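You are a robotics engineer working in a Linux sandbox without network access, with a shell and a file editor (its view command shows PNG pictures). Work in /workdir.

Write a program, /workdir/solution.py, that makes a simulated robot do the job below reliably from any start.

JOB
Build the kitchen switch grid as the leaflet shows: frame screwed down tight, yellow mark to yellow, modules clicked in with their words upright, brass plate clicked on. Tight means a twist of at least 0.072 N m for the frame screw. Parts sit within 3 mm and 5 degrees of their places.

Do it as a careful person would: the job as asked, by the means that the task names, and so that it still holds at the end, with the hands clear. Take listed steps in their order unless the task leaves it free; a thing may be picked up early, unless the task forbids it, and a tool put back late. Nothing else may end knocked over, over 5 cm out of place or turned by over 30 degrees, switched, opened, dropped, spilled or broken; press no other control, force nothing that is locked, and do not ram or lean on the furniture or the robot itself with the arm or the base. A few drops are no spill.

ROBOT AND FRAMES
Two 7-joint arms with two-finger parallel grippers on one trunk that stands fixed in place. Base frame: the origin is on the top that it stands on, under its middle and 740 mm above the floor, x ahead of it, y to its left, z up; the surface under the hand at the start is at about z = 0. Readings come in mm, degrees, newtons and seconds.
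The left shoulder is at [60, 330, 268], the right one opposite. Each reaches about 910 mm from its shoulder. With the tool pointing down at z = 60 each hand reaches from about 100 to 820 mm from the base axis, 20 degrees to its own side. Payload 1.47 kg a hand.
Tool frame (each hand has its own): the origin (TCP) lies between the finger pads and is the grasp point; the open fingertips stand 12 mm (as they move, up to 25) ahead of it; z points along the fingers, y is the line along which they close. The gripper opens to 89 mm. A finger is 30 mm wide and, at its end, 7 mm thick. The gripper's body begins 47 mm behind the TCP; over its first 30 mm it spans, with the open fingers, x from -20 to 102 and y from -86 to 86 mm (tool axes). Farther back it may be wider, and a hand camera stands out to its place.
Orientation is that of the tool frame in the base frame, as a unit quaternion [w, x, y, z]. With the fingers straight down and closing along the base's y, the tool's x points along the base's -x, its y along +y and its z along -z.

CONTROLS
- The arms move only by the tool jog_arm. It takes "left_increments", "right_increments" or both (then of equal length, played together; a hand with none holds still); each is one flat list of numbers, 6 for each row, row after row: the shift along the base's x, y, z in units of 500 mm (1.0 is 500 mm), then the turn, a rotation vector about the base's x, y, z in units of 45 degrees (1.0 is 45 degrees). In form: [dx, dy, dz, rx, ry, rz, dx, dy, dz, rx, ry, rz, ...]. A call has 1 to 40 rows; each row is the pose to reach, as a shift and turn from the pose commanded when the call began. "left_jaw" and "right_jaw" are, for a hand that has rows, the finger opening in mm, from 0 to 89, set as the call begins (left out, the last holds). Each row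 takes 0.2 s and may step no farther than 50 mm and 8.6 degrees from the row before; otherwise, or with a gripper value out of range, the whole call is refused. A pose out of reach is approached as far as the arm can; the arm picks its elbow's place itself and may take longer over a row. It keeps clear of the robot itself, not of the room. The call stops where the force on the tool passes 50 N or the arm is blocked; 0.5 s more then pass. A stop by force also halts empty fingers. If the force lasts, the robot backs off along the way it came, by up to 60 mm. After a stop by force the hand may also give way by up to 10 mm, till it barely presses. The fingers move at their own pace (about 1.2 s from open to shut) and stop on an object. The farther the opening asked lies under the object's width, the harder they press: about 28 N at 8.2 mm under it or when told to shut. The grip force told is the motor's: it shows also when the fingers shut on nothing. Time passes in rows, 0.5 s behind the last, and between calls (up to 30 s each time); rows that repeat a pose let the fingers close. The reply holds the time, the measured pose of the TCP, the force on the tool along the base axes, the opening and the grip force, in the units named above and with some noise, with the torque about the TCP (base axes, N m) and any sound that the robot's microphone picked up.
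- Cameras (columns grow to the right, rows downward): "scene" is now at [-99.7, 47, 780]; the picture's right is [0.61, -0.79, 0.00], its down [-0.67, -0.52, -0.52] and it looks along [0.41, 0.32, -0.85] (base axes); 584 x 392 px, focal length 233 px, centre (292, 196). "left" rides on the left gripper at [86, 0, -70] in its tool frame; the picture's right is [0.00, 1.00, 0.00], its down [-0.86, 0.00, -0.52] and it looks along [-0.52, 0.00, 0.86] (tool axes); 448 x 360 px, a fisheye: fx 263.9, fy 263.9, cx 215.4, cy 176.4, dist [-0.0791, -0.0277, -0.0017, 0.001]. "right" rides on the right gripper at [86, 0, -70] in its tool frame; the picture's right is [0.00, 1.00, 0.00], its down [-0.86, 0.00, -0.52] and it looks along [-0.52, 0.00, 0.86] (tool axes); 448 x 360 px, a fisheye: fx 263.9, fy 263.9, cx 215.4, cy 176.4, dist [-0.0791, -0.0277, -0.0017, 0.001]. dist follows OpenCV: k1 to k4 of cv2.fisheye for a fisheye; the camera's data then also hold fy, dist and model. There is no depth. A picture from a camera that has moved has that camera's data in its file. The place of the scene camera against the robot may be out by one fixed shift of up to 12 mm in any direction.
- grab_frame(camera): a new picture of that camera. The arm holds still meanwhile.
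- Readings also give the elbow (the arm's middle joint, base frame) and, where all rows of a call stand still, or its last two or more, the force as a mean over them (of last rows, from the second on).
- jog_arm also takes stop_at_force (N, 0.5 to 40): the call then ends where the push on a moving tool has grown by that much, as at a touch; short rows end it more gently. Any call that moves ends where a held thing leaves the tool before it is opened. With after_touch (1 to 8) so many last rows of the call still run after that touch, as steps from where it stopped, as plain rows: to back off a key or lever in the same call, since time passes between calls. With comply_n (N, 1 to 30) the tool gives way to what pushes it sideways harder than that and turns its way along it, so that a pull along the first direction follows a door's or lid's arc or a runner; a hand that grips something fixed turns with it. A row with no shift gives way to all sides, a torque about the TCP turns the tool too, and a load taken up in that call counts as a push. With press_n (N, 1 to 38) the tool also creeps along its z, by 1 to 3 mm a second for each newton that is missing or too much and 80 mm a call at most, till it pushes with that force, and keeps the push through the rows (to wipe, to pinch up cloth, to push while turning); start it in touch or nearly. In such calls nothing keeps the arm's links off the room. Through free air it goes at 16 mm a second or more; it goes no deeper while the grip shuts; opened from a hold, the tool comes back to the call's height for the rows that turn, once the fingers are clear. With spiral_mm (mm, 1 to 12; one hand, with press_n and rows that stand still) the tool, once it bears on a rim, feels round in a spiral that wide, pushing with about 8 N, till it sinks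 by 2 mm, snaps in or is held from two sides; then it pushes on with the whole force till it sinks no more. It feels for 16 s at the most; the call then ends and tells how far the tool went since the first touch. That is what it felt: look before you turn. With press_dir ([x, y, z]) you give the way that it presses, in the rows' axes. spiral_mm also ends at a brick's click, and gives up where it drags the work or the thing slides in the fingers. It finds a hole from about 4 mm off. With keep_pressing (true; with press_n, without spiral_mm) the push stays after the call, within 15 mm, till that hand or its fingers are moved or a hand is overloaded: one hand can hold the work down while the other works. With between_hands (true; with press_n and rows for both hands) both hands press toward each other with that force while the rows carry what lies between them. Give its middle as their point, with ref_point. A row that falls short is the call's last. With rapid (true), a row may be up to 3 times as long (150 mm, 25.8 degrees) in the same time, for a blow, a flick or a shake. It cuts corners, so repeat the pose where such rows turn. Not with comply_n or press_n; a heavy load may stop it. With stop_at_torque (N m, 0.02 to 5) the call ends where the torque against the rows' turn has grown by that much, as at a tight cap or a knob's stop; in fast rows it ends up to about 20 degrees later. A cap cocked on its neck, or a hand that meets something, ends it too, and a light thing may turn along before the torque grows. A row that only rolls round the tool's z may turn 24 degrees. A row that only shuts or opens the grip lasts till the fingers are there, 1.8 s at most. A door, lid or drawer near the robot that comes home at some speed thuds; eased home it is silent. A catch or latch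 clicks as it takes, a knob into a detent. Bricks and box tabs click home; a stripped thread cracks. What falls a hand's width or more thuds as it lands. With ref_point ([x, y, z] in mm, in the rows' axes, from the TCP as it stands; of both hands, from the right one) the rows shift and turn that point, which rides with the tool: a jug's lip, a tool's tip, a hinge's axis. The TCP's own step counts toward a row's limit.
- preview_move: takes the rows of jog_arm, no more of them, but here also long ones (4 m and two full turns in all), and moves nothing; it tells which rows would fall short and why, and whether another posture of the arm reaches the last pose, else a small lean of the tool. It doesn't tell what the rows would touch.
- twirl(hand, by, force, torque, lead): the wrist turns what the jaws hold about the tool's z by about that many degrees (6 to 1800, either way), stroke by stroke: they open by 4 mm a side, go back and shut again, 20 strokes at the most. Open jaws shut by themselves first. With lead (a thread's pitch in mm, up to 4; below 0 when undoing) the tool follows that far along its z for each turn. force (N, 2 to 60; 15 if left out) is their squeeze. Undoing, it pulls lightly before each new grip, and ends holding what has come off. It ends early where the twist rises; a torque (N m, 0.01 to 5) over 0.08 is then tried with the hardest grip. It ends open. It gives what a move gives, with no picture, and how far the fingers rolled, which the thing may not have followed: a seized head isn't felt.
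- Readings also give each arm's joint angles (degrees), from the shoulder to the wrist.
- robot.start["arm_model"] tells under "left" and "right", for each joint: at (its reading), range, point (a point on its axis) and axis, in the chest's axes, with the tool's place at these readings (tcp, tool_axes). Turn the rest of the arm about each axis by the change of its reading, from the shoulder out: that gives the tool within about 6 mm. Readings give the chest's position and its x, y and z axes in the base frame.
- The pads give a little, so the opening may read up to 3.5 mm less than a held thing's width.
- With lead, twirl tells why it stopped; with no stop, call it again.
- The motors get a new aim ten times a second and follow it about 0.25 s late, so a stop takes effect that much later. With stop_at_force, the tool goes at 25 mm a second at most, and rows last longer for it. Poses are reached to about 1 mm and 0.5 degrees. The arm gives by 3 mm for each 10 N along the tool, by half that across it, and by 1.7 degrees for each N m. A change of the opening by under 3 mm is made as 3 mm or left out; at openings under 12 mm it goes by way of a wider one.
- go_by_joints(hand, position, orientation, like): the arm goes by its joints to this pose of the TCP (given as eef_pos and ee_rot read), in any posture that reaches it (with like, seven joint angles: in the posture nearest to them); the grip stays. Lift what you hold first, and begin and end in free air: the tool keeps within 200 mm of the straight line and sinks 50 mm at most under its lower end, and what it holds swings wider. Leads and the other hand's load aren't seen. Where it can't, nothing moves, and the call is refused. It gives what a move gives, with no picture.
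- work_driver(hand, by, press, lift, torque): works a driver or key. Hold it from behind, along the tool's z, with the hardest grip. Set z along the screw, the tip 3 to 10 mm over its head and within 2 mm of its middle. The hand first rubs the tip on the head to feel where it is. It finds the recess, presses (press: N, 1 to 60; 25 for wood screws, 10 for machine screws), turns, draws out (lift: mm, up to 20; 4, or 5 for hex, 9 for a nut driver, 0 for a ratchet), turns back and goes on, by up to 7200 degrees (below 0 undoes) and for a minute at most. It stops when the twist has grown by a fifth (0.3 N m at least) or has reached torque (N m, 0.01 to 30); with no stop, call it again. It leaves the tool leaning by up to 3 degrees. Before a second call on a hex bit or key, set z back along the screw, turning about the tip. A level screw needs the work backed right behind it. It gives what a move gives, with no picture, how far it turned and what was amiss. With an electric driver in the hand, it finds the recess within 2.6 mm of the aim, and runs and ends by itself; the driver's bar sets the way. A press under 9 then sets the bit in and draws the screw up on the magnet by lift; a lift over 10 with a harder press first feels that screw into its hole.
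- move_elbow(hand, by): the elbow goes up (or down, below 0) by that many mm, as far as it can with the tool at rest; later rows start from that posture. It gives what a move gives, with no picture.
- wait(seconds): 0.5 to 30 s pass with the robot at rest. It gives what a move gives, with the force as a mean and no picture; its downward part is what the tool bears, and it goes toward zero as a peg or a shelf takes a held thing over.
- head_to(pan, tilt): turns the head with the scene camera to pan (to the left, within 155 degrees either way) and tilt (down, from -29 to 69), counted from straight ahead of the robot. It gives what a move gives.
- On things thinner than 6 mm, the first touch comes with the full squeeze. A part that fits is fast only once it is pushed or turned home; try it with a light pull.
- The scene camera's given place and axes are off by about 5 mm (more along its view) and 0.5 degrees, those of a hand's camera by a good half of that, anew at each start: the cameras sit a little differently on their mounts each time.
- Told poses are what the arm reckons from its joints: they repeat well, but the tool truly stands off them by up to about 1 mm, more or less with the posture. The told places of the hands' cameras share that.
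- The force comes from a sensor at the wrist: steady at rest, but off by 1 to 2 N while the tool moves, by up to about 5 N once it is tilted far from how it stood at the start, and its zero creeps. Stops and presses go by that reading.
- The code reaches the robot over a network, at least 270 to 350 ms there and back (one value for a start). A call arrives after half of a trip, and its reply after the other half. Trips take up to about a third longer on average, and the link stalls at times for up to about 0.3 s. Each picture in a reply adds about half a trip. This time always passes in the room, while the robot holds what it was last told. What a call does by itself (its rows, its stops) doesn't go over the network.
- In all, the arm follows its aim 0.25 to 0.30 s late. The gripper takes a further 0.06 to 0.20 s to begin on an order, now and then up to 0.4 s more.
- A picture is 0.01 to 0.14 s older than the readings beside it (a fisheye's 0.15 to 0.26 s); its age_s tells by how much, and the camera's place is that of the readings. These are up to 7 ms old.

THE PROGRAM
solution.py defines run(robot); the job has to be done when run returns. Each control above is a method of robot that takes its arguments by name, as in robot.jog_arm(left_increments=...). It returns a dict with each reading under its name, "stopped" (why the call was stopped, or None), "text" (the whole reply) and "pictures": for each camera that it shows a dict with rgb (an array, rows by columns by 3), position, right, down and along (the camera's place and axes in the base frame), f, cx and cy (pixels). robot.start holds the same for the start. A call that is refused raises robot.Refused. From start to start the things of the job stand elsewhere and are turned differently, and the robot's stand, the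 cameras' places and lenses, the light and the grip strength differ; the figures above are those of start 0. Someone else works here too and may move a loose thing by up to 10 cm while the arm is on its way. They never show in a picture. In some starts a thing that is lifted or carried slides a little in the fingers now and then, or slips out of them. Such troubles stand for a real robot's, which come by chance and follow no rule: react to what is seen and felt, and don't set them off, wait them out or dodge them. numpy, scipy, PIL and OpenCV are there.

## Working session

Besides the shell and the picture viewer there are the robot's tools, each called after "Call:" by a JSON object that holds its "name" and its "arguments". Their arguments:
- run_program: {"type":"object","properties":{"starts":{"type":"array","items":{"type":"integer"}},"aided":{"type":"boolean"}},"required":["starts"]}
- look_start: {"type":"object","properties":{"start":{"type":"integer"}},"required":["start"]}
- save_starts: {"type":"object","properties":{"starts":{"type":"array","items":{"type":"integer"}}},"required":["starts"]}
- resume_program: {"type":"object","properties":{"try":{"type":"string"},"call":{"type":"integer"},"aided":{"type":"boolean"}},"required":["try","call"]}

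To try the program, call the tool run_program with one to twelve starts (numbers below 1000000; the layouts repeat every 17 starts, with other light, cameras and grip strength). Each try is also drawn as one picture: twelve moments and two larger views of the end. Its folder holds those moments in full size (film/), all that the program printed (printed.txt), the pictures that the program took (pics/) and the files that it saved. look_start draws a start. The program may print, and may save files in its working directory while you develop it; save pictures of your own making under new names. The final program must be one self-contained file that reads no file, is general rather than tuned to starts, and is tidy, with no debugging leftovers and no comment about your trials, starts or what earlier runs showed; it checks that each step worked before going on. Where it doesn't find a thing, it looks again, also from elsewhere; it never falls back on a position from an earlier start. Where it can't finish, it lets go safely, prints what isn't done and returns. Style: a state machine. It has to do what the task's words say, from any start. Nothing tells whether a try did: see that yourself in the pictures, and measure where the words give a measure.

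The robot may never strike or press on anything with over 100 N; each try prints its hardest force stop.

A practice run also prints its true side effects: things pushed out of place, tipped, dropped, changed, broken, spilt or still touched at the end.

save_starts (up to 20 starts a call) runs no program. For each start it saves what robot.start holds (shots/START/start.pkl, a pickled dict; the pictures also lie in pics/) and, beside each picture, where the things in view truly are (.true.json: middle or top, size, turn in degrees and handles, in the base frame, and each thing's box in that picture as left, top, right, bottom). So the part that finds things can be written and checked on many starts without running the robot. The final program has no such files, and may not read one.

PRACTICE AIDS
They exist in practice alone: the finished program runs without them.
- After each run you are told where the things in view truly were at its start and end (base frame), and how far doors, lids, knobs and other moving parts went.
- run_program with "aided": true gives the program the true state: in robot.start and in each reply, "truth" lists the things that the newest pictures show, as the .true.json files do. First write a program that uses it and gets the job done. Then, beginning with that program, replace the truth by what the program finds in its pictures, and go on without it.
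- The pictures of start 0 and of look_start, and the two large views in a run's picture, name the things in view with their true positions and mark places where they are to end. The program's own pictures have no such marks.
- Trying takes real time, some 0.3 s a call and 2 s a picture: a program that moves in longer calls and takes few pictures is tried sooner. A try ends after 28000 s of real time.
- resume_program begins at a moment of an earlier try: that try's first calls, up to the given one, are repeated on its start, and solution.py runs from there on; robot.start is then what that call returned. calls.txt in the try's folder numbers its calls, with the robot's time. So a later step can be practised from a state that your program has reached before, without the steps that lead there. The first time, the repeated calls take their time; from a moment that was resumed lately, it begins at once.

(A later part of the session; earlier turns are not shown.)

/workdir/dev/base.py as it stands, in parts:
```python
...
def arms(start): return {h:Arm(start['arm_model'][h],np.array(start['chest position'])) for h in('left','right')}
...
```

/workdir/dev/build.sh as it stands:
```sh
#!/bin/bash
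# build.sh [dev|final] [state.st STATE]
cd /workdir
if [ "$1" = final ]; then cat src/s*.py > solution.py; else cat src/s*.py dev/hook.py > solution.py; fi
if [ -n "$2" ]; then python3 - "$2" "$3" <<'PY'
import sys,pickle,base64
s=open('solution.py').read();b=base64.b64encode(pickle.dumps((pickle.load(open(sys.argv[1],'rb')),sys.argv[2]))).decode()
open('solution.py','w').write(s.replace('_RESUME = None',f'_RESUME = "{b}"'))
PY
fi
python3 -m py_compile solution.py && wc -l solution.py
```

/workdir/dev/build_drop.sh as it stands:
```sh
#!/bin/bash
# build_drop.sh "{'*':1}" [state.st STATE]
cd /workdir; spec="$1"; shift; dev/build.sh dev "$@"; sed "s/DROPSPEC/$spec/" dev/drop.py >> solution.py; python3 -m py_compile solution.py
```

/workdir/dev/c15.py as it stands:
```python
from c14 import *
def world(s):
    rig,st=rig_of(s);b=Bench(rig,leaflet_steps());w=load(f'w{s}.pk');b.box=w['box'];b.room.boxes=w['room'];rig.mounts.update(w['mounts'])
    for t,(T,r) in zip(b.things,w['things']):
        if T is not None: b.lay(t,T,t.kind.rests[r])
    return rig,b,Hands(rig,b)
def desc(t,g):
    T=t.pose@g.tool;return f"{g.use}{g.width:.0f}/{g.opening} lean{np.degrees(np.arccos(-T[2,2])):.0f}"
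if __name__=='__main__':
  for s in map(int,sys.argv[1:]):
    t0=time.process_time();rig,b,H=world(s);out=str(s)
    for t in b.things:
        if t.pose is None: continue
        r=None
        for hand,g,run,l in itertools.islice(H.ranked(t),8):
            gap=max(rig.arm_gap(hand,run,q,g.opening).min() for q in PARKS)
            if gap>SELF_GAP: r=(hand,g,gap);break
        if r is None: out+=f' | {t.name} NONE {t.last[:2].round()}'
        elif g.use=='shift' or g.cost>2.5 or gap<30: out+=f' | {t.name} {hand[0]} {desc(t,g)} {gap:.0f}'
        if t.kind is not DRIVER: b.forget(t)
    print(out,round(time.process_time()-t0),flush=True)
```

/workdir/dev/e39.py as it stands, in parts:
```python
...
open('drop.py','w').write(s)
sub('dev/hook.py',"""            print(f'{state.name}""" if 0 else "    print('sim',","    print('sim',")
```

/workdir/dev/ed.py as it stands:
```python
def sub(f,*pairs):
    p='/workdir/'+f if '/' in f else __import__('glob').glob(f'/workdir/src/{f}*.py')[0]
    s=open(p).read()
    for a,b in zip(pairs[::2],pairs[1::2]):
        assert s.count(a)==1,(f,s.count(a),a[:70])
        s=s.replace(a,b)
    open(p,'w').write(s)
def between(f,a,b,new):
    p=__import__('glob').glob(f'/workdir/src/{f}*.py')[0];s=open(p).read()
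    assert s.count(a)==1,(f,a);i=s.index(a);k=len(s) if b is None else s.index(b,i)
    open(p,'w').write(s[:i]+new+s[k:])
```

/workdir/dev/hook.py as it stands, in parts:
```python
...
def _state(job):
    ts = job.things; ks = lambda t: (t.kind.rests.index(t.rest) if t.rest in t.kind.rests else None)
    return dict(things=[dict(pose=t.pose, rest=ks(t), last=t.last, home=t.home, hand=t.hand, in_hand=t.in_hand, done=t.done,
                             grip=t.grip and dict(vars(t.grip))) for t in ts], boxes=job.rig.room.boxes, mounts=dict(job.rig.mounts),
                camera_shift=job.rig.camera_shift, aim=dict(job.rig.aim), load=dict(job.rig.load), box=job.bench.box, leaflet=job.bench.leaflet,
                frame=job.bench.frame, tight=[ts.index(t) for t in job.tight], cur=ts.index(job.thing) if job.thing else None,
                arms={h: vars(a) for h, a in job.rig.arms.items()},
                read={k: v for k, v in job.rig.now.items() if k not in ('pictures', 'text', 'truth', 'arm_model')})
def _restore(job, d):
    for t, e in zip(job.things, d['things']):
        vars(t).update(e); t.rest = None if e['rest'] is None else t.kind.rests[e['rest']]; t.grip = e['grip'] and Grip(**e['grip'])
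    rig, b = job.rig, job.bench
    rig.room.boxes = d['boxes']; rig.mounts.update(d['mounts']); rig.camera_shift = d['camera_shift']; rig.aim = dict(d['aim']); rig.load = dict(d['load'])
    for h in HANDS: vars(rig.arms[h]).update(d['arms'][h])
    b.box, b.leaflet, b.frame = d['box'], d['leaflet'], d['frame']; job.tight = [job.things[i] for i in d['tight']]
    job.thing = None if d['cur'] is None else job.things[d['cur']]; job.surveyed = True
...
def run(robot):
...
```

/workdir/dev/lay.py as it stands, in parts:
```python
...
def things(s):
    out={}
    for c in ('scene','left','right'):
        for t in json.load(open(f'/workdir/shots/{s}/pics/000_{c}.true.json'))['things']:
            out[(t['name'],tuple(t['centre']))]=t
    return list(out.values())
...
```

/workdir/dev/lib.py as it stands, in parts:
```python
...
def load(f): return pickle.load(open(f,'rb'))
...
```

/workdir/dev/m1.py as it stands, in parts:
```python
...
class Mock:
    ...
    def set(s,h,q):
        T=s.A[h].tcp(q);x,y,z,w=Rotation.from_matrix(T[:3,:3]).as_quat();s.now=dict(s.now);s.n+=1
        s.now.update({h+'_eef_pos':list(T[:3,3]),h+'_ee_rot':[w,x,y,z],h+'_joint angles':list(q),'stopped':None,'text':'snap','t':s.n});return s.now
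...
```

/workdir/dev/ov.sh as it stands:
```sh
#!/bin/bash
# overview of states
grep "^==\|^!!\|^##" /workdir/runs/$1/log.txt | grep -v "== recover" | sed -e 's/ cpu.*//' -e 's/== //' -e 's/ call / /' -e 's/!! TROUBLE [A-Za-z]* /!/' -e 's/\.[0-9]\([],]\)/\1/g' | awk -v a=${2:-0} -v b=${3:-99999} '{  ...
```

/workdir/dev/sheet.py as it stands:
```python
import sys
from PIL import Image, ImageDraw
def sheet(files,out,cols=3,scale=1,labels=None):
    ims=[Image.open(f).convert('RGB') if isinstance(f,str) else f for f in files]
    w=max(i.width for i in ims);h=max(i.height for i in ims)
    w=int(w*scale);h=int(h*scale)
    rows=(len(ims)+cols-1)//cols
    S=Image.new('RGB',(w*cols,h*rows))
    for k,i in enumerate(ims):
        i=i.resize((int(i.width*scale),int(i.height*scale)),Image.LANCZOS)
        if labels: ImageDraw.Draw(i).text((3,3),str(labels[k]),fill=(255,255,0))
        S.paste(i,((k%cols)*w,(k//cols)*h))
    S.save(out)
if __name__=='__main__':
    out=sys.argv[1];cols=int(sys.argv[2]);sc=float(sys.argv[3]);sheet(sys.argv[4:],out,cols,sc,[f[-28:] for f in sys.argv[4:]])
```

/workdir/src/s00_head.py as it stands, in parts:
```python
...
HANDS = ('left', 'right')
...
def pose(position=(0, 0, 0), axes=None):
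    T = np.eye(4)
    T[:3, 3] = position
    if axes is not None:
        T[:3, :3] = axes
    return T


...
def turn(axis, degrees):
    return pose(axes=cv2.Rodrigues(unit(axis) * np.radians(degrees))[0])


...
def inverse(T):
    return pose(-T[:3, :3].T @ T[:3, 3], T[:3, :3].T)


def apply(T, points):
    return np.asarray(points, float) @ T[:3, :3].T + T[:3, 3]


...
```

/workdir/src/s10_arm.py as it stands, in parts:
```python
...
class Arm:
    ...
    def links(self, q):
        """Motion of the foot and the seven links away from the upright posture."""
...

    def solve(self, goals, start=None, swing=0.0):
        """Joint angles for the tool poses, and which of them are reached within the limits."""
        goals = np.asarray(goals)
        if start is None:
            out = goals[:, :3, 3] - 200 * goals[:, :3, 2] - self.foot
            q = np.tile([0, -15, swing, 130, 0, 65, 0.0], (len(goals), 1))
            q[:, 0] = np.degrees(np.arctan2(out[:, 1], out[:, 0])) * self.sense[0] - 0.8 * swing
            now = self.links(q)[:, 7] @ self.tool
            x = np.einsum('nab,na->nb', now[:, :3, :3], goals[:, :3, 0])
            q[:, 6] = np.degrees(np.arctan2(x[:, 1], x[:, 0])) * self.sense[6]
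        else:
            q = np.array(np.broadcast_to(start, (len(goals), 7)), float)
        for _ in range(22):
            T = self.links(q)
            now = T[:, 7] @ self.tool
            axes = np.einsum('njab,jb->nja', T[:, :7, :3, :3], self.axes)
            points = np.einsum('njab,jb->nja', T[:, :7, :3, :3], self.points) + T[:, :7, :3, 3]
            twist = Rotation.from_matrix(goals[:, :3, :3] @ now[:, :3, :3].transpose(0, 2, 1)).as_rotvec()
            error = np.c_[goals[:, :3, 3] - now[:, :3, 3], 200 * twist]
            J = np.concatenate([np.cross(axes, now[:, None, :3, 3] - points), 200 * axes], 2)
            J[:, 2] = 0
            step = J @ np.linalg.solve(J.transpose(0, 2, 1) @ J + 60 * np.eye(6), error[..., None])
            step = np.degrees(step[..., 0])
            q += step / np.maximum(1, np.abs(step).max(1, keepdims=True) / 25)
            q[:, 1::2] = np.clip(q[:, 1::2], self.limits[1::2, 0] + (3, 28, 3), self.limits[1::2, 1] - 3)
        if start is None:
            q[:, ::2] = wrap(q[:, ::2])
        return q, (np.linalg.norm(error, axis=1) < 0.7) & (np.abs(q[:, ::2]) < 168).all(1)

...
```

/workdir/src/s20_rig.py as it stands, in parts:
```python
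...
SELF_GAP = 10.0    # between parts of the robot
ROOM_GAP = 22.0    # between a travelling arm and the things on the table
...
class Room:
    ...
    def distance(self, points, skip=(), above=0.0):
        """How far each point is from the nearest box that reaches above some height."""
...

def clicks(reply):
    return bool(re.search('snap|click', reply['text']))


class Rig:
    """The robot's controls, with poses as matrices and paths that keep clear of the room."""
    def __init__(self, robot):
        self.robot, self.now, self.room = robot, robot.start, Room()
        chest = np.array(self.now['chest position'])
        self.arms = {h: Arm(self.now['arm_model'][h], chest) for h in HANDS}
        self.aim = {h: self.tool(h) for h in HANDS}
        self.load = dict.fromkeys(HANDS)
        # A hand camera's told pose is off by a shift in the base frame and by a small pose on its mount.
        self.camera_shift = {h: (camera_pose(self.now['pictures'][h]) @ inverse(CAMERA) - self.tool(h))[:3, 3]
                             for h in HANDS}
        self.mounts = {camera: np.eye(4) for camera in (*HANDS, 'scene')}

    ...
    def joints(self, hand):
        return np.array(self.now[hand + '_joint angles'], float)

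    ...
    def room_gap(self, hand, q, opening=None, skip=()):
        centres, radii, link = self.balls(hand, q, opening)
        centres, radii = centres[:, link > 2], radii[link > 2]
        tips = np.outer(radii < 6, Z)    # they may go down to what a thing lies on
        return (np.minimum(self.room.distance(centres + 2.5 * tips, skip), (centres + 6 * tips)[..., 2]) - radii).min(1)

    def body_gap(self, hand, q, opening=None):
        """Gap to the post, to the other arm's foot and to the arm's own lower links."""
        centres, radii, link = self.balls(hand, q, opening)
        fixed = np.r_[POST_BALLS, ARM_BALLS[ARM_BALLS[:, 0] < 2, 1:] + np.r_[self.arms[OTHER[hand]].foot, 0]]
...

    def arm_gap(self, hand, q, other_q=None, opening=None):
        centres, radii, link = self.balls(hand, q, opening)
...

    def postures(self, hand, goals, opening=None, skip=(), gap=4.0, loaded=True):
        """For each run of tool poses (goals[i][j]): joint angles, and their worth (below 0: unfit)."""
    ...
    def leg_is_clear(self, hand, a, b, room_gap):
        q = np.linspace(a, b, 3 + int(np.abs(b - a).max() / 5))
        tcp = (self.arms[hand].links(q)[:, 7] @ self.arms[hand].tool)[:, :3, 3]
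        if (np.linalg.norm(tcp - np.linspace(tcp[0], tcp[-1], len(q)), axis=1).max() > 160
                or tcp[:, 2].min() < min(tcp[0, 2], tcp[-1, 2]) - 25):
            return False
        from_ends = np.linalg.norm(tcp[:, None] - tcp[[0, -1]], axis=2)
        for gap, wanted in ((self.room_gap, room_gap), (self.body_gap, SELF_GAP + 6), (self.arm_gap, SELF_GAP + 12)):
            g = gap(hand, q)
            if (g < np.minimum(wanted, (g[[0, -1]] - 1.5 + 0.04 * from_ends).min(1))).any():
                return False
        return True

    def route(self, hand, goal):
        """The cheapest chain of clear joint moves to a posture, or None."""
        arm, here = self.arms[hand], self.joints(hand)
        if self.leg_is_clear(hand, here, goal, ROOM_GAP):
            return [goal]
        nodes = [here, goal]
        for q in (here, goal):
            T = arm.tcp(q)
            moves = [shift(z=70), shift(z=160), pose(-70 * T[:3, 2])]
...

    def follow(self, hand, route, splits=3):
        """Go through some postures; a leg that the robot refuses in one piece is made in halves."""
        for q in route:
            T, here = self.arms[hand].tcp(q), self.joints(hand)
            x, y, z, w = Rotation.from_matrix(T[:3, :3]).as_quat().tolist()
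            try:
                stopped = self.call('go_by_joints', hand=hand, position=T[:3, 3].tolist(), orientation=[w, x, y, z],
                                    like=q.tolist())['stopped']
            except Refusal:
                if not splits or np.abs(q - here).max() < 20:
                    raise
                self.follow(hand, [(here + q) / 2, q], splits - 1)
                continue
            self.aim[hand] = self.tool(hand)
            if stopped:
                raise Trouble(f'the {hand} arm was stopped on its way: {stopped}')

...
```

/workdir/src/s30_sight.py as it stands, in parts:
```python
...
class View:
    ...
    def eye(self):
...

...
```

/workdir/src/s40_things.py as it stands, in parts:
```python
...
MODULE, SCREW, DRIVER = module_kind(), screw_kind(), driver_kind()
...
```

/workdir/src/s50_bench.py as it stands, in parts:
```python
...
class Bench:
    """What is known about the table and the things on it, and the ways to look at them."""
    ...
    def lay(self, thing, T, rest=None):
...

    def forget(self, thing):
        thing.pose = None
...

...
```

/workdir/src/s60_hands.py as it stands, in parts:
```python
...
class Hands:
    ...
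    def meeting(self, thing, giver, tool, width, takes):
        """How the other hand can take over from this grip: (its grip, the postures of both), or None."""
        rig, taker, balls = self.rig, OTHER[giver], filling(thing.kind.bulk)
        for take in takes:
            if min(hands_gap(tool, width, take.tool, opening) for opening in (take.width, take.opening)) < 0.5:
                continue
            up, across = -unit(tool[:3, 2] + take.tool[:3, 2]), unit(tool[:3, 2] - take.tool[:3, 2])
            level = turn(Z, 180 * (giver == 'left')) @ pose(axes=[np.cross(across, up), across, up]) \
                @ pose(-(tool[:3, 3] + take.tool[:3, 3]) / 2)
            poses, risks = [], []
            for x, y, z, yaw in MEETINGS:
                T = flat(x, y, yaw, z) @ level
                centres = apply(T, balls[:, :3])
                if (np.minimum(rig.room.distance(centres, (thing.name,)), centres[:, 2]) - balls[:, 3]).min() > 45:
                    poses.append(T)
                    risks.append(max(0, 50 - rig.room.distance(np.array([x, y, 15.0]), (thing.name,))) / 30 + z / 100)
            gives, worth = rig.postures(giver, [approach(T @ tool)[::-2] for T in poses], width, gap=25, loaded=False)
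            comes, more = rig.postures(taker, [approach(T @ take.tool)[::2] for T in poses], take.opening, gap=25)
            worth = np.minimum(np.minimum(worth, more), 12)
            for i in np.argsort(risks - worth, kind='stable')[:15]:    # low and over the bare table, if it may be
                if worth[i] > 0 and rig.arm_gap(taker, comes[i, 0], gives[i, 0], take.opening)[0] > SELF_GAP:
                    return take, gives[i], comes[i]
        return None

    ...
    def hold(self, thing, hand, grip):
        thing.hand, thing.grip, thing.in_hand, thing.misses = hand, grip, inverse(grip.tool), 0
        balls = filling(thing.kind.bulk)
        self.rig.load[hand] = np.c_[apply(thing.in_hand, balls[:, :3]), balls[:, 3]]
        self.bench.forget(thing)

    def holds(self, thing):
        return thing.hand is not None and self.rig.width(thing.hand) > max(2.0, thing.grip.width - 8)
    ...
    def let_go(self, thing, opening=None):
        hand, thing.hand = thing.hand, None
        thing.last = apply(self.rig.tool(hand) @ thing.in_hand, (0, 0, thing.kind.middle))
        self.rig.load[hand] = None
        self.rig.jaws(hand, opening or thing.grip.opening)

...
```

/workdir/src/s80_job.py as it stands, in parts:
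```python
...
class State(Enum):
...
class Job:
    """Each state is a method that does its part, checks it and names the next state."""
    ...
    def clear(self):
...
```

```bash
cd /workdir/dev && cat > e41.py <<'EOF'
from ed import *
sub('s20',
'''        self.load = dict.fromkeys(HANDS)
''','''        self.load = dict.fromkeys(HANDS)
        self.pit = dict.fromkeys(HANDS)     # the pose of the open box, for a hand whose load could fall into it
''',
'''def clicks(reply):''','''def over_pit(pit, points):
    """From 0 to 1: how nearly what falls from these points comes down on the windows of the box."""
    return np.clip((110 - np.abs(apply(inverse(pit), points)[..., :2]).max(-1)) / 65, 0, 1)


def clicks(reply):''',
'''        tcp = (self.arms[hand].links(q)[:, 7] @ self.arms[hand].tool)[:, :3, 3]
''','''        tcp = self.arms[hand].path(q)
''')
between('s20','    def route(self, hand, goal):','    def follow(','''    def exposure(self, hand, a, ends):
        """How far the legs from one posture to others carry a slim load over the open box."""
        if self.pit[hand] is None:
            return 0
        tcp = self.arms[hand].path(np.linspace(a, ends, 20))
        return (np.linalg.norm(np.gradient(tcp, axis=0), axis=2) * over_pit(self.pit[hand], tcp)).sum(0)

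    def waypoints(self, hand, here, goal):
        """Two postures, followed by free ones through which a way between them may lead."""
        arm, nodes = self.arms[hand], [here, goal]
        ring = [turn(Z, yaw)[:3, 0] for yaw in range(0, 360, 30)]
        for q in (here, goal):
            T = arm.tcp(q)
            moves = [70 * Z, 160 * Z, -70 * T[:3, 2]] + [70 * way + 50 * Z for way in ring[::2]]
            if self.pit[hand] is not None:
                moves += [(apply(self.pit[hand], 150 * way) - T[:3, 3]) * (1, 1, 0) + 25 * Z for way in ring]
            moved, reached = arm.solve([pose(move) @ T for move in moves], q)
            nodes += list(moved[reached])
            nodes += [q + change * joint for joint in np.eye(7)[[0, 1, 3]] for change in (-25, 25)]
        nodes += [np.where(np.arange(7) < first, a, b) for first in (1, 2, 4) for a, b in ((here, goal), (goal, here))]
        nodes += [(azimuth, lean, 0, bend, 0, 180 - lean - bend, (here[6] + goal[6]) / 2)
                  for azimuth in range(-40, 101, 28) for lean, bend in ((-25, 125), (5, 95))]
        nodes = np.array(nodes)
        free = np.min([self.room_gap(hand, nodes), self.body_gap(hand, nodes), self.arm_gap(hand, nodes)], 0)
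        within = (np.abs(nodes - arm.limits.mean(1)) < np.ptp(arm.limits, axis=1) / 2 - 4).all(1)
        return nodes[(free > SELF_GAP + 8) & within | (np.arange(len(nodes)) < 2)]

    def route(self, hand, goal):
        """The cheapest chain of clear joint moves to a posture, or None."""
        here = self.joints(hand)
        if self.pit[hand] is None and self.leg_is_clear(hand, here, goal, ROOM_GAP):
            return [goal]
        nodes = self.waypoints(hand, here, goal)
        cost = np.abs(nodes[:, None] - nodes) @ [1, 1, 0.5, 1, 0.3, 0.3, 0.2] + 40
        frontier, done = [(0, 0, [0])], set()
        while frontier:
            frontier.sort(key=lambda entry: -entry[0])
            _, spent, path = frontier.pop()
            i = path[-1]
            if i in done or i > 0 and not self.leg_is_clear(hand, nodes[path[-2]], nodes[i], ROOM_GAP):
                continue
            if i == 1:
                return list(nodes[path[1:]])
            done.add(i)
            totals = spent + cost[i] + 5 * self.exposure(hand, nodes[i], nodes)
            frontier += [(total + cost[j, 1] * (j != 1), total, path + [j])
                         for j, total in enumerate(totals) if j not in done]
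        return None

''')
sub('s10','''    def solve(self, goals''','''    def path(self, q):
        """The places of the TCP for an array of postures."""
        return (self.links(q.reshape(-1, 7))[:, 7] @ self.tool)[:, :3, 3].reshape(*q.shape[:-1], 3)

    def solve(self, goals''')
sub('s60','''        self.bench.forget(thing)

    def holds(''','''        self.rig.pit[hand] = self.bench.box if thing.kind in (SCREW, DRIVER) else None
        self.bench.forget(thing)

    def holds(''',
'''        self.rig.load[hand] = None
''','''        self.rig.load[hand] = self.rig.pit[hand] = None
''',
'''                    risks.append(max(0, 50 - rig.room.distance(np.array([x, y, 15.0]), (thing.name,))) / 30 + z / 100)
''','''                    below = np.array([x, y, 15.0])
                    risks.append(max(0, 50 - rig.room.distance(below, (thing.name,))) / 30 + z / 100
                                 + 12 * over_pit(self.bench.box, below))
''')
sub('dev/hook.py',"load=dict(job.rig.load),","load=dict(job.rig.load), pit=dict(job.rig.pit),",
"rig.load = dict(d['load'])","rig.load = dict(d['load']); rig.pit = dict(d.get('pit') or dict.fromkeys(HANDS))")
EOF
cat > m2.py <<'EOF'
# exposure of the carried screws in the mock
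import sys
src=open('m1.py').read()
pre,post=src.split("for s in map(int,sys.argv[1:]):  #")
exec(pre)
E=[];_f=Rig.follow
def f(self,hand,route,splits=3):
    t=J[0].thing
    if t is not None and t.hand==hand and t.kind in(SCREW,DRIVER) and len(route):
        q=np.concatenate([np.linspace(a,b,30) for a,b in zip([self.joints(hand)]+list(route),route)])
        tcp=(self.arms[hand].links(q)[:,7]@self.arms[hand].tool)[:,:3,3];d=np.linalg.norm(np.diff(tcp,axis=0),axis=1)
        o=np.clip((110-np.abs(apply(inverse(J[0].bench.box),tcp)[:,:2]).max(-1))/65,0,1)
        E.append((t.name[0]+t.grip.use[0],len(route),round(d.sum()),round((d*o[1:]).sum())))
    return _f(self,hand,route,splits)
Rig.follow=f;J=[0]
for s in map(int,sys.argv[1:]):
    t0=time.process_time();m=Mock(s);j=J[0]=Job(m);b=j.bench;w=load(f'w{s}.pk');b.box=w['box'];b.room.boxes=w['room'];j.surveyed=True
    for t,(T,r) in zip(b.things,w['things']):
        if T is not None: b.lay(t,T,t.kind.rests[r])
    for t in b.things[4:]: t.done=True
    Bench.assembly=lambda s:(0,0)
    j.run(State.NEXT);print(s,'cpu',round(time.process_time()-t0),b.box[:2,3].round(),' '.join(f'{n}:{l}/{d}/{e}' for n,l,d,e in E),'|',sum(e[3] for e in E if e[0][0]!='s'),flush=True);E.clear()
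EOF
cat lib.py | head; ls w*.pk | tr '\n' ' '; timeout 500 python m2.py 0 1 2 3 4 5 6 7 8 2>&1 | grep -v "built"
```

```text
import glob,sys,pickle,json
sys.path.insert(0,'/workdir/dev')
for _f in sorted(glob.glob('/workdir/src/s*.py')): exec(compile(open(_f).read(),_f,'exec'))
from PIL import Image
from sheet import sheet
def load(f): return pickle.load(open(f,'rb'))
np.set_printoptions(precision=2,suppress=True,linewidth=170)
w0.pk w1.pk w10.pk w11.pk w12.pk w13.pk w14.pk w15.pk w16.pk w2.pk w3.pk w4.pk w5.pk w6.pk w7.pk w8.pk w9.pk 0 cpu 11 [291. 300.] lp:1/141/0 lf:1/356/152 rp:1/238/0 rf:1/280/27 sp:1/100/0 sf:1/475/152 sf:1/114/112 sf:1/339/16 sp:1/100/0 | 179
1 cpu 12 [340.  50.] lp:1/213/0 lf:1/190/140 rp:1/270/7 rf:1/123/26 sp:1/294/0 sf:1/248/149 sf:1/114/112 sf:1/186/30 sp:1/294/0 | 173
2 cpu 11 [340.   0.] lp:1/174/11 lf:1/146/100 rp:2/518/168 rf:2/348/96 sp:2/845/40 sf:2/336/166 sf:1/114/112 sf:2/487/393 sp:2/455/10 | 375
3 cpu 12 [340. -50.] lp:1/499/145 lf:1/197/102 rp:1/420/88 rf:1/247/136 sp:1/632/171 sf:2/732/42 sf:1/114/112 sf:2/1087/134 sp:1/632/169 | 471
4 cpu 11 [339. -50.] lp:1/383/116 lf:1/124/26 rp:1/357/158 rf:1/191/140 sp:2/713/80 sf:2/326/101 sf:1/114/112 sf:2/649/452 sp:2/713/81 | 440
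5 cpu 14 [340.  50.] lp:1/160/0 lf:1/190/140 rs:1/134/0 rp:1/137/0 rf:1/124/26 sp:1/242/0 sf:1/222/144 sf:1/114/112 sf:1/150/26 sp:1/242/0 | 166
6 cpu 13 [340.  50.] lp:1/302/0 lf:1/236/139 rp:2/362/0 rf:1/124/26 sp:1/272/0 sf:1/238/146 sf:1/114/112 sf:1/173/27 sp:1/272/0 | 165
7 cpu 11 [340. -50.] lp:1/295/33 lf:1/124/26 rp:1/224/3 rf:1/191/140 sp:1/518/79 sf:2/328/102 sf:1/114/112 sf:2/651/454 sp:1/518/81 | 202
8 cpu 11 [551. -40.] lp:1/76/0 lf:2/567/144 rp:1/84/0 rf:2/541/109 sp:1/174/0 sf:2/582/111 sf:1/114/112 sf:1/272/19 sp:1/161/0 | 253
```

```bash
cd /workdir/dev && python e41.py && (timeout 550 python m2.py 0 1 2 3 4 5 6 7 8 > m2a.txt 2>&1 & timeout 550 python m2.py 9 10 11 12 13 14 15 16 > m2b.txt 2>&1; wait; cat m2a.txt m2b.txt | grep -v built)
```

```text
0 cpu 15 [291. 300.] lp:1/141/0 lf:3/868/24 rp:1/238/0 rf:1/280/27 sp:1/100/0 sf:3/775/25 sf:1/114/112 sf:1/339/16 sp:1/100/0 | 51
1 cpu 15 [340.  50.] lp:1/213/0 lf:3/447/40 rp:1/270/7 rf:1/123/26 sp:1/294/0 sf:4/553/37 sf:4/688/53 sf:2/573/20 sp:1/294/0 | 73
2 cpu 15 [340.   0.] lp:3/409/1 lf:4/539/63 rp:2/331/0 rf:2/276/42 sp:2/460/3 sf:3/335/29 sf:1/114/112 sf:5/909/30 sp:2/460/3 | 106
3 cpu 15 [340. -50.] lp:3/536/2 lf:2/247/37 rp:2/438/4 rf:3/623/26 sp:3/751/1 sf:2/229/25 sf:1/114/112 sf:3/619/33 sp:3/751/1 | 69
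4 cpu 14 [339. -50.] lp:2/816/0 lf:1/124/26 rp:2/402/0 rf:3/448/40 sp:2/533/5 sf:2/286/34 sf:1/114/112 sf:5/778/26 sp:2/533/5 | 66
5 cpu 17 [340.  50.] lp:1/160/0 lf:3/447/40 rs:1/134/0 rp:1/137/0 rf:1/124/26 sp:1/242/0 sf:3/482/37 sf:4/689/53 sf:1/150/26 sp:1/242/0 | 66
6 cpu 15 [340.  50.] lp:1/302/0 lf:3/635/35 rp:2/362/0 rf:1/124/26 sp:1/272/0 sf:3/509/37 sf:4/689/53 sf:1/173/27 sp:1/272/0 | 61
7 cpu 13 [340. -50.] lp:2/704/0 lf:1/124/26 rp:1/224/3 rf:3/448/40 sp:2/531/8 sf:2/287/34 sf:1/114/112 sf:5/779/26 sp:2/531/8 | 69
8 cpu 14 [551. -40.] lp:1/76/0 lf:4/1469/32 rp:1/84/0 rf:2/258/27 sp:1/174/0 sf:3/765/56 sf:1/114/112 sf:1/272/19 sp:1/161/0 | 59
9 cpu 17 [340.  49.] ls:1/182/0 lp:1/165/0 lf:3/636/35 rp:1/144/0 rf:1/108/32 sp:1/261/0 sf:3/482/37 sf:4/689/53 sf:1/150/26 sp:1/261/0 | 67
10 cpu 17 [ 340. -150.] lp:2/962/0 lf:1/223/27 rp:1/338/3 rf:3/786/39 sp:2/855/0 sf:1/235/26 sf:1/114/112 sf:3/652/26 sp:2/855/0 | 69
11 cpu 14 [340.  50.] lp:1/228/5 lf:3/635/35 rp:1/78/0 rf:1/108/32 sp:2/446/0 sf:3/384/29 sf:4/689/53 sf:2/343/32 sp:1/422/0 | 72
12 cpu 14 [340. -51.] lp:2/725/0 lf:1/124/26 rp:2/694/0 rf:3/637/35 sp:2/1041/3 sf:1/124/26 sf:1/114/112 sf:3/550/33 sp:2/711/6 | 61
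13 cpu 18 [339. -50.] lp:2/326/0 lf:1/108/32 rp:2/777/0 rf:3/636/35 sp:2/541/2 sf:2/286/34 sf:1/114/112 sf:5/778/26 sp:2/541/2 | 67
14 cpu 14 [340. 150.] lp:1/375/0 lf:3/787/39 rp:1/121/0 rf:1/223/27 sp:1/206/0 sf:3/820/32 sf:1/114/112 sf:1/205/20 sp:1/206/0 | 66
15 cpu 13 [339. 250.] lp:1/133/0 lf:3/909/24 rp:1/79/0 rf:1/278/28 sp:1/109/0 sf:3/788/25 sf:1/114/112 sf:1/290/17 sp:1/109/0 | 52
16 cpu 16 [340. -50.] lp:2/957/0 lf:1/124/26 rp:2/363/0 rf:3/447/40 sp:2/604/12 sf:2/228/25 sf:1/114/112 sf:3/619/33 sp:2/604/11 | 66
```

```bash
cd /workdir/dev && python - <<'EOF'
from ed import *
sub('s60',"if thing.kind in (SCREW, DRIVER) else None","if thing.kind is SCREW else None")
sub('s20',"carry a slim load over","carry a small load over")
EOF
cd .. && ls runs/038_start1*/ | grep "^s0.*pick_ovenswitch" ; for s in 100 101 102 103 104 105 107 108 109; do echo -n "$s: "; dev/ov.sh 038_start$s | tr ';' '\n' | grep -c . ; done; grep -n "pick_ovenswitch" runs/038_start10*/log.txt | head -12; head -5 runs/038_start100/calls.txt
```

```text
s0201_pick_ovenswitch.st
s0252_pick_ovenswitch.st
s0213_pick_ovenswitch.st
s0222_pick_ovenswitch.st
s0222_pick_ovenswitch.st
s0236_pick_ovenswitch.st
s0221_pick_ovenswitch.st
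s0247_pick_ovenswitch.st
s0239_pick_ovenswitch.st
s0201_pick_ovenswitch.st
s0235_pick_ovenswitch.st
s0251_pick_ovenswitch.st
100: 44
101: 46
102: 47
103: 45
104: 45
105: 42
107: 50
108: 46
109: 49
runs/038_start100/log.txt:237:== pick_ovenswitch call 201 cpu 53
runs/038_start101/log.txt:303:== pick_ovenswitch call 252 cpu 71
runs/038_start102/log.txt:249:== pick_ovenswitch call 213 cpu 58
runs/038_start103/log.txt:270:== pick_ovenswitch call 222 cpu 62
runs/038_start104/log.txt:266:== pick_ovenswitch call 222 cpu 62
runs/038_start104/log.txt:285:== pick_ovenswitch call 236 cpu 65
runs/038_start105/log.txt:260:== pick_ovenswitch call 221 cpu 59
runs/038_start105/log.txt:296:== pick_ovenswitch call 247 cpu 83
runs/038_start107/log.txt:283:== pick_ovenswitch call 239 cpu 72
runs/038_start108/log.txt:237:== pick_ovenswitch call 201 cpu 56
runs/038_start109/log.txt:274:== pick_ovenswitch call 235 cpu 58
runs/038_start109/log.txt:298:== pick_ovenswitch call 251 cpu 61
1 0.2 s grab_frame
2 5.4 s go_by_joints
3 5.8 s grab_frame
4 8.8 s go_by_joints
5 9.1 s grab_frame
```

```bash
cd /workdir && dev/build_drop.sh "{'frame':1,'oven switch':1,'hob switch':2,'fridge switch':2,'neon':2,'middle fuse':1,'right fuse':3,'brass plate':2}"
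```

```text
2268 solution.py
```

Call:
{"name": "run_program", "arguments": {"starts": [68,70,71,76,78], "aided": true}}

```text
start 68: the simulator could not run this start; take another

start 70: the simulator could not run this start; take another

start 71: the simulator could not run this start; take another

start 76: the simulator could not run this start; take another

start 78: the simulator could not run this start; take another
```

```bash
cd /workdir; df -h . /tmp | cat; du -sh runs sv shots dev 2>/dev/null; free -m; ls -la runs | tail -8; ls -la runs/039* 2>/dev/null | head -20; ps aux --sort=-%mem | head -5 | cut -c1-160
```

```text
Filesystem      Size  Used Avail Use% Mounted on
/dev/vda        252G  7.8G   74G  10% /
/dev/vda        252G  7.8G   74G  10% /
6.1G	runs
4.0K	sv
41M	shots
214M	dev
               total        used        free      shared  buff/cache   available
Mem:            3984         405        3447          13         387        3579
Swap:              0           0           0
drwxr-xr-x   4 agent agent 12288 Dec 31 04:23 038_start102
drwxr-xr-x   4 agent agent 12288 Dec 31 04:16 038_start103
drwxr-xr-x   4 agent agent 12288 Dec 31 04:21 038_start104
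drwxr-xr-x   4 agent agent 12288 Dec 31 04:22 038_start105
drwxr-xr-x   4 agent agent 20480 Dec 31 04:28 038_start106
drwxr-xr-x   4 agent agent 12288 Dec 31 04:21 038_start107
drwxr-xr-x   4 agent agent 12288 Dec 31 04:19 038_start108
drwxr-xr-x   4 agent agent 12288 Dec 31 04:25 038_start109
USER       PID %CPU %MEM    VSZ   RSS TTY      STAT START   TIME COMMAND
root         1  0.2  0.3  67284 14428 ?        S<Ll Dec30   3:33 /process_api --firecracker-init --addr 0.0.0.0:2024 --max-ws-buffer-size 32768 --block-local-co
agent      450  0.0  0.1   6164  5212 ?        Ss   Dec30   0:00 bash /dev/fd/3
agent    12874  0.0  0.1   7112  4236 ?        R    05:32   0:00 ps aux --sort=-%mem
```

Call:
{"name": "run_program", "arguments": {"starts": [85,87,88,93,95], "aided": true}}

```text
start 85: the program ran to its end; ended at 2598 s after 1070 calls; force stops 0; side effects: none; picture: runs/040_start85/film.png
truly, at the start (base frame, mm): grid frame middle [177.0, 540.0, 28.0], turned -102.0 degrees; frame screw middle [140.0, -25.0, 3.0], turned -170.0 degrees; frame screw middle [233.0, -42.0, 4.0], turned -75.0 degrees; oven switch middle [17.0, 103.0, 13.0], turned 91.0 degrees; hob switch middle [424.0, 45.0, 13.0], turned 67.0 degrees; fridge switch middle [245.0, 136.0, 13.0], turned -172.0 degrees; neon indicator middle [257.0, 56.0, 13.0], turned 88.0 degrees; fuse module middle [171.0, 68.0, 12.0], turned -62.0 degrees; fuse module middle [103.0, 175.0, 12.0], turned 57.0 degrees; brass cover plate middle [426.0, 553.0, 27.0], turned -61.0 degrees; batten rest middle [426.0, 553.0, 11.0], turned -61.0 degrees; screw block middle [365.0, 85.0, 10.0], turned -90.0 degrees; leaflet middle [573.0, 217.0, 133.0], turned -89.0 degrees; cross screwdriver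 middle [302.0, -129.0, 15.0], turned -23.0 degrees; batten rest middle [177.0, 540.0, 11.0], turned -102.0 degrees
truly, at the end (base frame, mm): grid frame middle [290.0, 300.0, 56.0], turned -90.0 degrees; oven switch middle [321.0, 331.0, 59.0], turned -89.0 degrees; hob switch middle [321.0, 300.0, 59.0], turned -90.0 degrees; fridge switch middle [321.0, 269.0, 59.0], turned -91.0 degrees; neon indicator middle [259.0, 331.0, 59.0], turned -90.0 degrees; fuse module middle [259.0, 269.0, 58.0], turned -90.0 degrees; fuse module middle [259.0, 300.0, 59.0], turned -90.0 degrees; brass cover plate middle [290.0, 300.0, 67.0], turned -90.0 degrees; screw block middle [365.0, 75.0, 10.0], turned -91.0 degrees; leaflet middle [580.0, 218.0, 133.0], turned -90.0 degrees; batten rest middle [177.0, 540.0, 11.0], turned -102.0 degrees; batten rest middle [426.0, 553.0, 11.0], turned -61.0 degrees; cross screwdriver middle [300.0, -127.0, 8.0], turned -24.0 degrees
FIT: DROP
PICK: the left hand was stopped: stopped in row 6 (left hand): the held thing left the tool; the commanded pose is now the measured one
PICK: the right hand was stopped: stopped in row 6 (right hand): the held thing left the tool; the commanded pose is now the measured one
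HAND_OVER: DROP
FIT: DROP
FIT: DROP
HAND_OVER: DROP
FIT: DROP
PICK: the fingers land on something at the fridge switch
PICK: the fingers land on something at the fridge switch
PICK: the neon is not where it was
FIT: the right arm was stopped on its way: stopped (right hand): the held thing left the tool; the commanded pose is now the measured one
HAND_OVER: DROP
FIT: DROP
PICK: the right fuse is not where it was
FIT: DROP
PICK: no hand gets at the right fuse
SHIFT: DROP
SHIFT: DROP
FIT: DROP
PICK: the fingers land on something at the brass plate
SHIFT: DROP
drops made 13
The switch grid is built.
sim 2597.1 calls 1069

start 87: the program ran to its end; ended at 2816 s after 1247 calls; force stops 0; side effects: none; picture: runs/040_start87/film.png
truly, at the start (base frame, mm): grid frame middle [300.0, 282.0, 28.0], turned -114.0 degrees; frame screw middle [303.0, -154.0, 3.0], turned 179.0 degrees; frame screw middle [389.0, 153.0, 3.0], turned -94.0 degrees; oven switch middle [213.0, -13.0, 13.0], turned -20.0 degrees; hob switch middle [498.0, -16.0, 13.0], turned 71.0 degrees; fridge switch middle [346.0, -225.0, 13.0], turned 94.0 degrees; neon indicator middle [218.0, -300.0, 13.0], turned -73.0 degrees; fuse module middle [198.0, -93.0, 12.0], turned 7.0 degrees; fuse module middle [479.0, -83.0, 12.0], turned -50.0 degrees; brass cover plate middle [527.0, 239.0, 27.0], turned -80.0 degrees; screw block middle [415.0, -215.0, 10.0], turned -90.0 degrees; batten rest middle [300.0, 282.0, 11.0], turned -114.0 degrees; batten rest middle [527.0, 239.0, 11.0], turned -80.0 degrees; leaflet middle [647.0, -139.0, 133.0], turned -92.0 degrees; cross screwdriver middle [345.0, -422.0, 15.0], turned -35.0 degrees
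truly, at the end (base frame, mm): grid frame middle [340.0, 0.0, 56.0], turned -89.0 degrees; frame screw middle [340.0, 56.0, 54.0], turned -33.0 degrees; frame screw middle [340.0, -56.0, 54.0], turned 149.0 degrees; oven switch middle [371.0, 31.0, 59.0], turned -90.0 degrees; hob switch middle [371.0, 1.0, 60.0], turned -89.0 degrees; fridge switch middle [371.0, -31.0, 59.0], turned -90.0 degrees; neon indicator middle [309.0, 31.0, 60.0], turned -89.0 degrees; fuse module middle [309.0, 0.0, 58.0], turned -89.0 degrees; fuse module middle [-59.0, 299.0, 12.0], turned -174.0 degrees; brass cover plate middle [539.0, 241.0, 27.0], turned -79.0 degrees; cross screwdriver middle [347.0, -421.0, 15.0], turned -34.0 degrees; batten rest middle [300.0, 282.0, 11.0], turned -114.0 degrees; screw block middle [416.0, -230.0, 10.0], turned -74.0 degrees; batten rest middle [527.0, 239.0, 11.0], turned -80.0 degrees; masking tape middle [690.0, 580.0, 13.0], turned -90.0 degrees
FIT: DROP
PICK: the fingers close to 0.0 mm on the left screw
PICK: the left screw is not where it was
SHIFT: DROP
HAND_OVER: DROP
SHIFT: DROP
PICK: the fingers land on something at the fridge switch
PICK: the fingers land on something at the fridge switch
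SHIFT: DROP
HAND_OVER: DROP
FIT: DROP
HAND_OVER: DROP
FIT: DROP
HAND_OVER: DROP
FIND: the right fuse is nowhere to be seen
FIND: the right fuse is nowhere to be seen
FIND: the right fuse is nowhere to be seen
FIND: the right fuse is nowhere to be seen
FIND: the right fuse is nowhere to be seen
FIND: the right fuse is nowhere to be seen
FIND: the right fuse is nowhere to be seen
FIND: the right fuse is nowhere to be seen
FIND: the right fuse is nowhere to be seen
Not done: right fuse not fitted, brass plate not fitted
sim 2815.4 calls 1243

start 88: the program ran to its end; ended at 2880 s after 1154 calls; force stops 0; side effects: none; picture: runs/040_start88/film.png
truly, at the start (base frame, mm): grid frame middle [295.0, 185.0, 28.0], turned -117.0 degrees; frame screw middle [352.0, -349.0, 3.0], turned -22.0 degrees; frame screw middle [470.0, -345.0, 3.0], turned -160.0 degrees; oven switch middle [119.0, -220.0, 13.0], turned -55.0 degrees; hob switch middle [140.0, -140.0, 13.0], turned -61.0 degrees; fridge switch middle [256.0, -220.0, 13.0], turned -121.0 degrees; neon indicator middle [434.0, -395.0, 13.0], turned -4.0 degrees; fuse module middle [189.0, -230.0, 12.0], turned 169.0 degrees; fuse module middle [476.0, 44.0, 12.0], turned 19.0 degrees; brass cover plate middle [542.0, 188.0, 27.0], turned -73.0 degrees; screw block middle [415.0, -265.0, 10.0], turned -90.0 degrees; batten rest middle [295.0, 185.0, 11.0], turned -117.0 degrees; batten rest middle [542.0, 188.0, 11.0], turned -73.0 degrees; leaflet middle [661.0, -199.0, 133.0], turned -89.0 degrees; cross screwdriver middle [209.0, -463.0, 15.0], turned -30.0 degrees
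truly, at the end (base frame, mm): grid frame middle [341.0, -50.0, 56.0], turned -90.0 degrees; oven switch middle [372.0, -19.0, 59.0], turned -90.0 degrees; hob switch middle [372.0, -50.0, 59.0], turned -90.0 degrees; fridge switch middle [372.0, -81.0, 60.0], turned -90.0 degrees; neon indicator middle [310.0, -19.0, 59.0], turned -90.0 degrees; fuse module middle [310.0, -81.0, 58.0], turned -90.0 degrees; fuse module middle [310.0, -50.0, 58.0], turned -90.0 degrees; brass cover plate middle [341.0, -50.0, 67.0], turned -90.0 degrees; screw block middle [415.0, -265.0, 10.0], turned -90.0 degrees; batten rest middle [300.0, 224.0, 11.0], turned -112.0 degrees; leaflet middle [661.0, -199.0, 133.0], turned -89.0 degrees; batten rest middle [542.0, 188.0, 11.0], turned -73.0 degrees; cross screwdriver middle [212.0, -464.0, 15.0], turned -32.0 degrees
FIT: DROP
SHIFT: DROP
HAND_OVER: the left arm was stopped on its way: stopped (left hand): the held thing left the tool; the commanded pose is now the measured one
HAND_OVER: DROP
HAND_OVER: DROP
SHIFT: DROP
HAND_OVER: the right arm was stopped on its way: stopped (left hand): the held thing left the tool; the commanded pose is now the measured one
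FIT: DROP
HAND_OVER: DROP
FIT: DROP
PICK: no hand gets at the middle fuse
PICK: no hand gets at the middle fuse
PICK: no hand gets at the middle fuse
PICK: no hand gets at the middle fuse
PICK: no hand gets at the middle fuse
PICK: no hand gets at the middle fuse
FIT: DROP
FIT: DROP
HAND_OVER: DROP
FIT: DROP
PICK: the fingers close to 7.2 mm on the brass plate
PICK: the fingers land on something at the brass plate
PICK: the brass plate is not where it was
FIT: DROP
drops made 13
The switch grid is built.
sim 2879.8 calls 1143

start 93: the program ran to its end; ended at 743 s after 264 calls; force stops 0; side effects: none; picture: runs/040_start93/film.png
truly, at the start (base frame, mm): grid frame middle [768.0, 67.0, 28.0], turned -159.0 degrees; frame screw middle [305.0, -46.0, 3.0], turned 89.0 degrees; frame screw middle [322.0, 63.0, 3.0], turned -89.0 degrees; oven switch middle [282.0, 177.0, 13.0], turned 171.0 degrees; hob switch middle [389.0, -184.0, 13.0], turned -93.0 degrees; fridge switch middle [406.0, 136.0, 13.0], turned 97.0 degrees; neon indicator middle [231.0, -147.0, 13.0], turned -141.0 degrees; fuse module middle [603.0, 87.0, 12.0], turned -15.0 degrees; fuse module middle [506.0, 130.0, 12.0], turned -163.0 degrees; brass cover plate middle [820.0, -203.0, 27.0], turned 179.0 degrees; screw block middle [335.0, -115.0, 10.0], turned 180.0 degrees; leaflet middle [458.0, -350.0, 133.0], turned -176.0 degrees; cross screwdriver middle [127.0, 1.0, 15.0], turned -108.0 degrees
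truly, at the end (base frame, mm): grid frame middle [665.0, -10.0, 38.0], turned 180.0 degrees; frame screw middle [305.0, -46.0, 3.0], turned 89.0 degrees; oven switch middle [282.0, 177.0, 13.0], turned 171.0 degrees; hob switch middle [389.0, -184.0, 13.0], turned -93.0 degrees; fridge switch middle [406.0, 136.0, 13.0], turned 97.0 degrees; neon indicator middle [231.0, -147.0, 13.0], turned -141.0 degrees; fuse module middle [603.0, 87.0, 12.0], turned -15.0 degrees; fuse module middle [506.0, 130.0, 12.0], turned -163.0 degrees; brass cover plate middle [820.0, -203.0, 27.0], turned 179.0 degrees; leaflet middle [458.0, -350.0, 133.0], turned -176.0 degrees; screw block middle [335.0, -115.0, 10.0], turned 180.0 degrees
FIT: DROP
PICK: no hand gets at the frame
PICK: no hand gets at the frame
PICK: no hand gets at the frame
PICK: no hand gets at the frame
PICK: no hand gets at the frame
PICK: no hand gets at the frame
PICK: no hand gets at the frame
PICK: no hand gets at the frame
PICK: no hand gets at the frame
Not done: frame not fitted, left screw not fitted, right screw not fitted, oven switch not fitted, hob switch not fitted, fridge switch not fitted, neon not fitted, middle fuse not fitted, right fuse not fitted, brass plate not fitted, left screw not tight, right screw not tight
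sim 742.4 calls 264

start 95: the program ran to its end; ended at 1794 s after 716 calls; force stops 0; side effects: none; picture: runs/040_start95/film.png
truly, at the start (base frame, mm): grid frame middle [164.0, 72.0, 28.0], turned -103.0 degrees; frame screw middle [333.0, -461.0, 3.0], turned 114.0 degrees; frame screw middle [135.0, -175.0, 3.0], turned -14.0 degrees; oven switch middle [478.0, -404.0, 13.0], turned 161.0 degrees; hob switch middle [350.0, -318.0, 13.0], turned 104.0 degrees; fridge switch middle [227.0, -334.0, 13.0], turned -85.0 degrees; neon indicator middle [295.0, -406.0, 13.0], turned -105.0 degrees; fuse module middle [185.0, -110.0, 12.0], turned 38.0 degrees; fuse module middle [185.0, -258.0, 12.0], turned 123.0 degrees; brass cover plate middle [515.0, 85.0, 27.0], turned -101.0 degrees; batten rest middle [515.0, 85.0, 11.0], turned -101.0 degrees; cross screwdriver middle [276.0, -584.0, 15.0], turned -5.0 degrees; leaflet middle [639.0, -235.0, 133.0], turned -96.0 degrees; batten rest middle [164.0, 72.0, 11.0], turned -103.0 degrees; screw block middle [415.0, -365.0, 10.0], turned -90.0 degrees
truly, at the end (base frame, mm): grid frame middle [340.0, -150.0, 56.0], turned -90.0 degrees; frame screw middle [340.0, -94.0, 54.0], turned 61.0 degrees; frame screw middle [340.0, -206.0, 54.0], turned 124.0 degrees; oven switch middle [371.0, -118.0, 59.0], turned -89.0 degrees; hob switch middle [372.0, -149.0, 59.0], turned -89.0 degrees; fridge switch middle [342.0, 116.0, 17.0], turned -2.0 degrees; neon indicator middle [295.0, -406.0, 13.0], turned -105.0 degrees; fuse module middle [189.0, -132.0, 12.0], turned 23.0 degrees; fuse module middle [185.0, -258.0, 12.0], turned 123.0 degrees; brass cover plate middle [515.0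, 86.0, 27.0], turned -101.0 degrees; cross screwdriver middle [277.0, -583.0, 15.0], turned -5.0 degrees; screw block middle [415.0, -365.0, 10.0], turned -90.0 degrees; leaflet middle [639.0, -235.0, 133.0], turned -96.0 degrees; masking tape middle [690.0, 430.0, 13.0], turned -90.0 degrees
FIT: DROP
FIT: DROP
FIT: DROP
SHIFT: DROP
HAND_OVER: DROP
SHIFT: DROP
PICK: the fridge switch is not where it was
PICK: the fridge switch is not where it was
PICK: the fridge switch is not where it was
PICK: the fridge switch is not where it was
PICK: the fridge switch is not where it was
PICK: the fridge switch is not where it was
PICK: the fridge switch is not where it was
PICK: the fridge switch is not where it was
PICK: the fridge switch is not where it was
Not done: fridge switch not fitted, neon not fitted, middle fuse not fitted, right fuse not fitted, brass plate not fitted
sim 1794.0 calls 712
```

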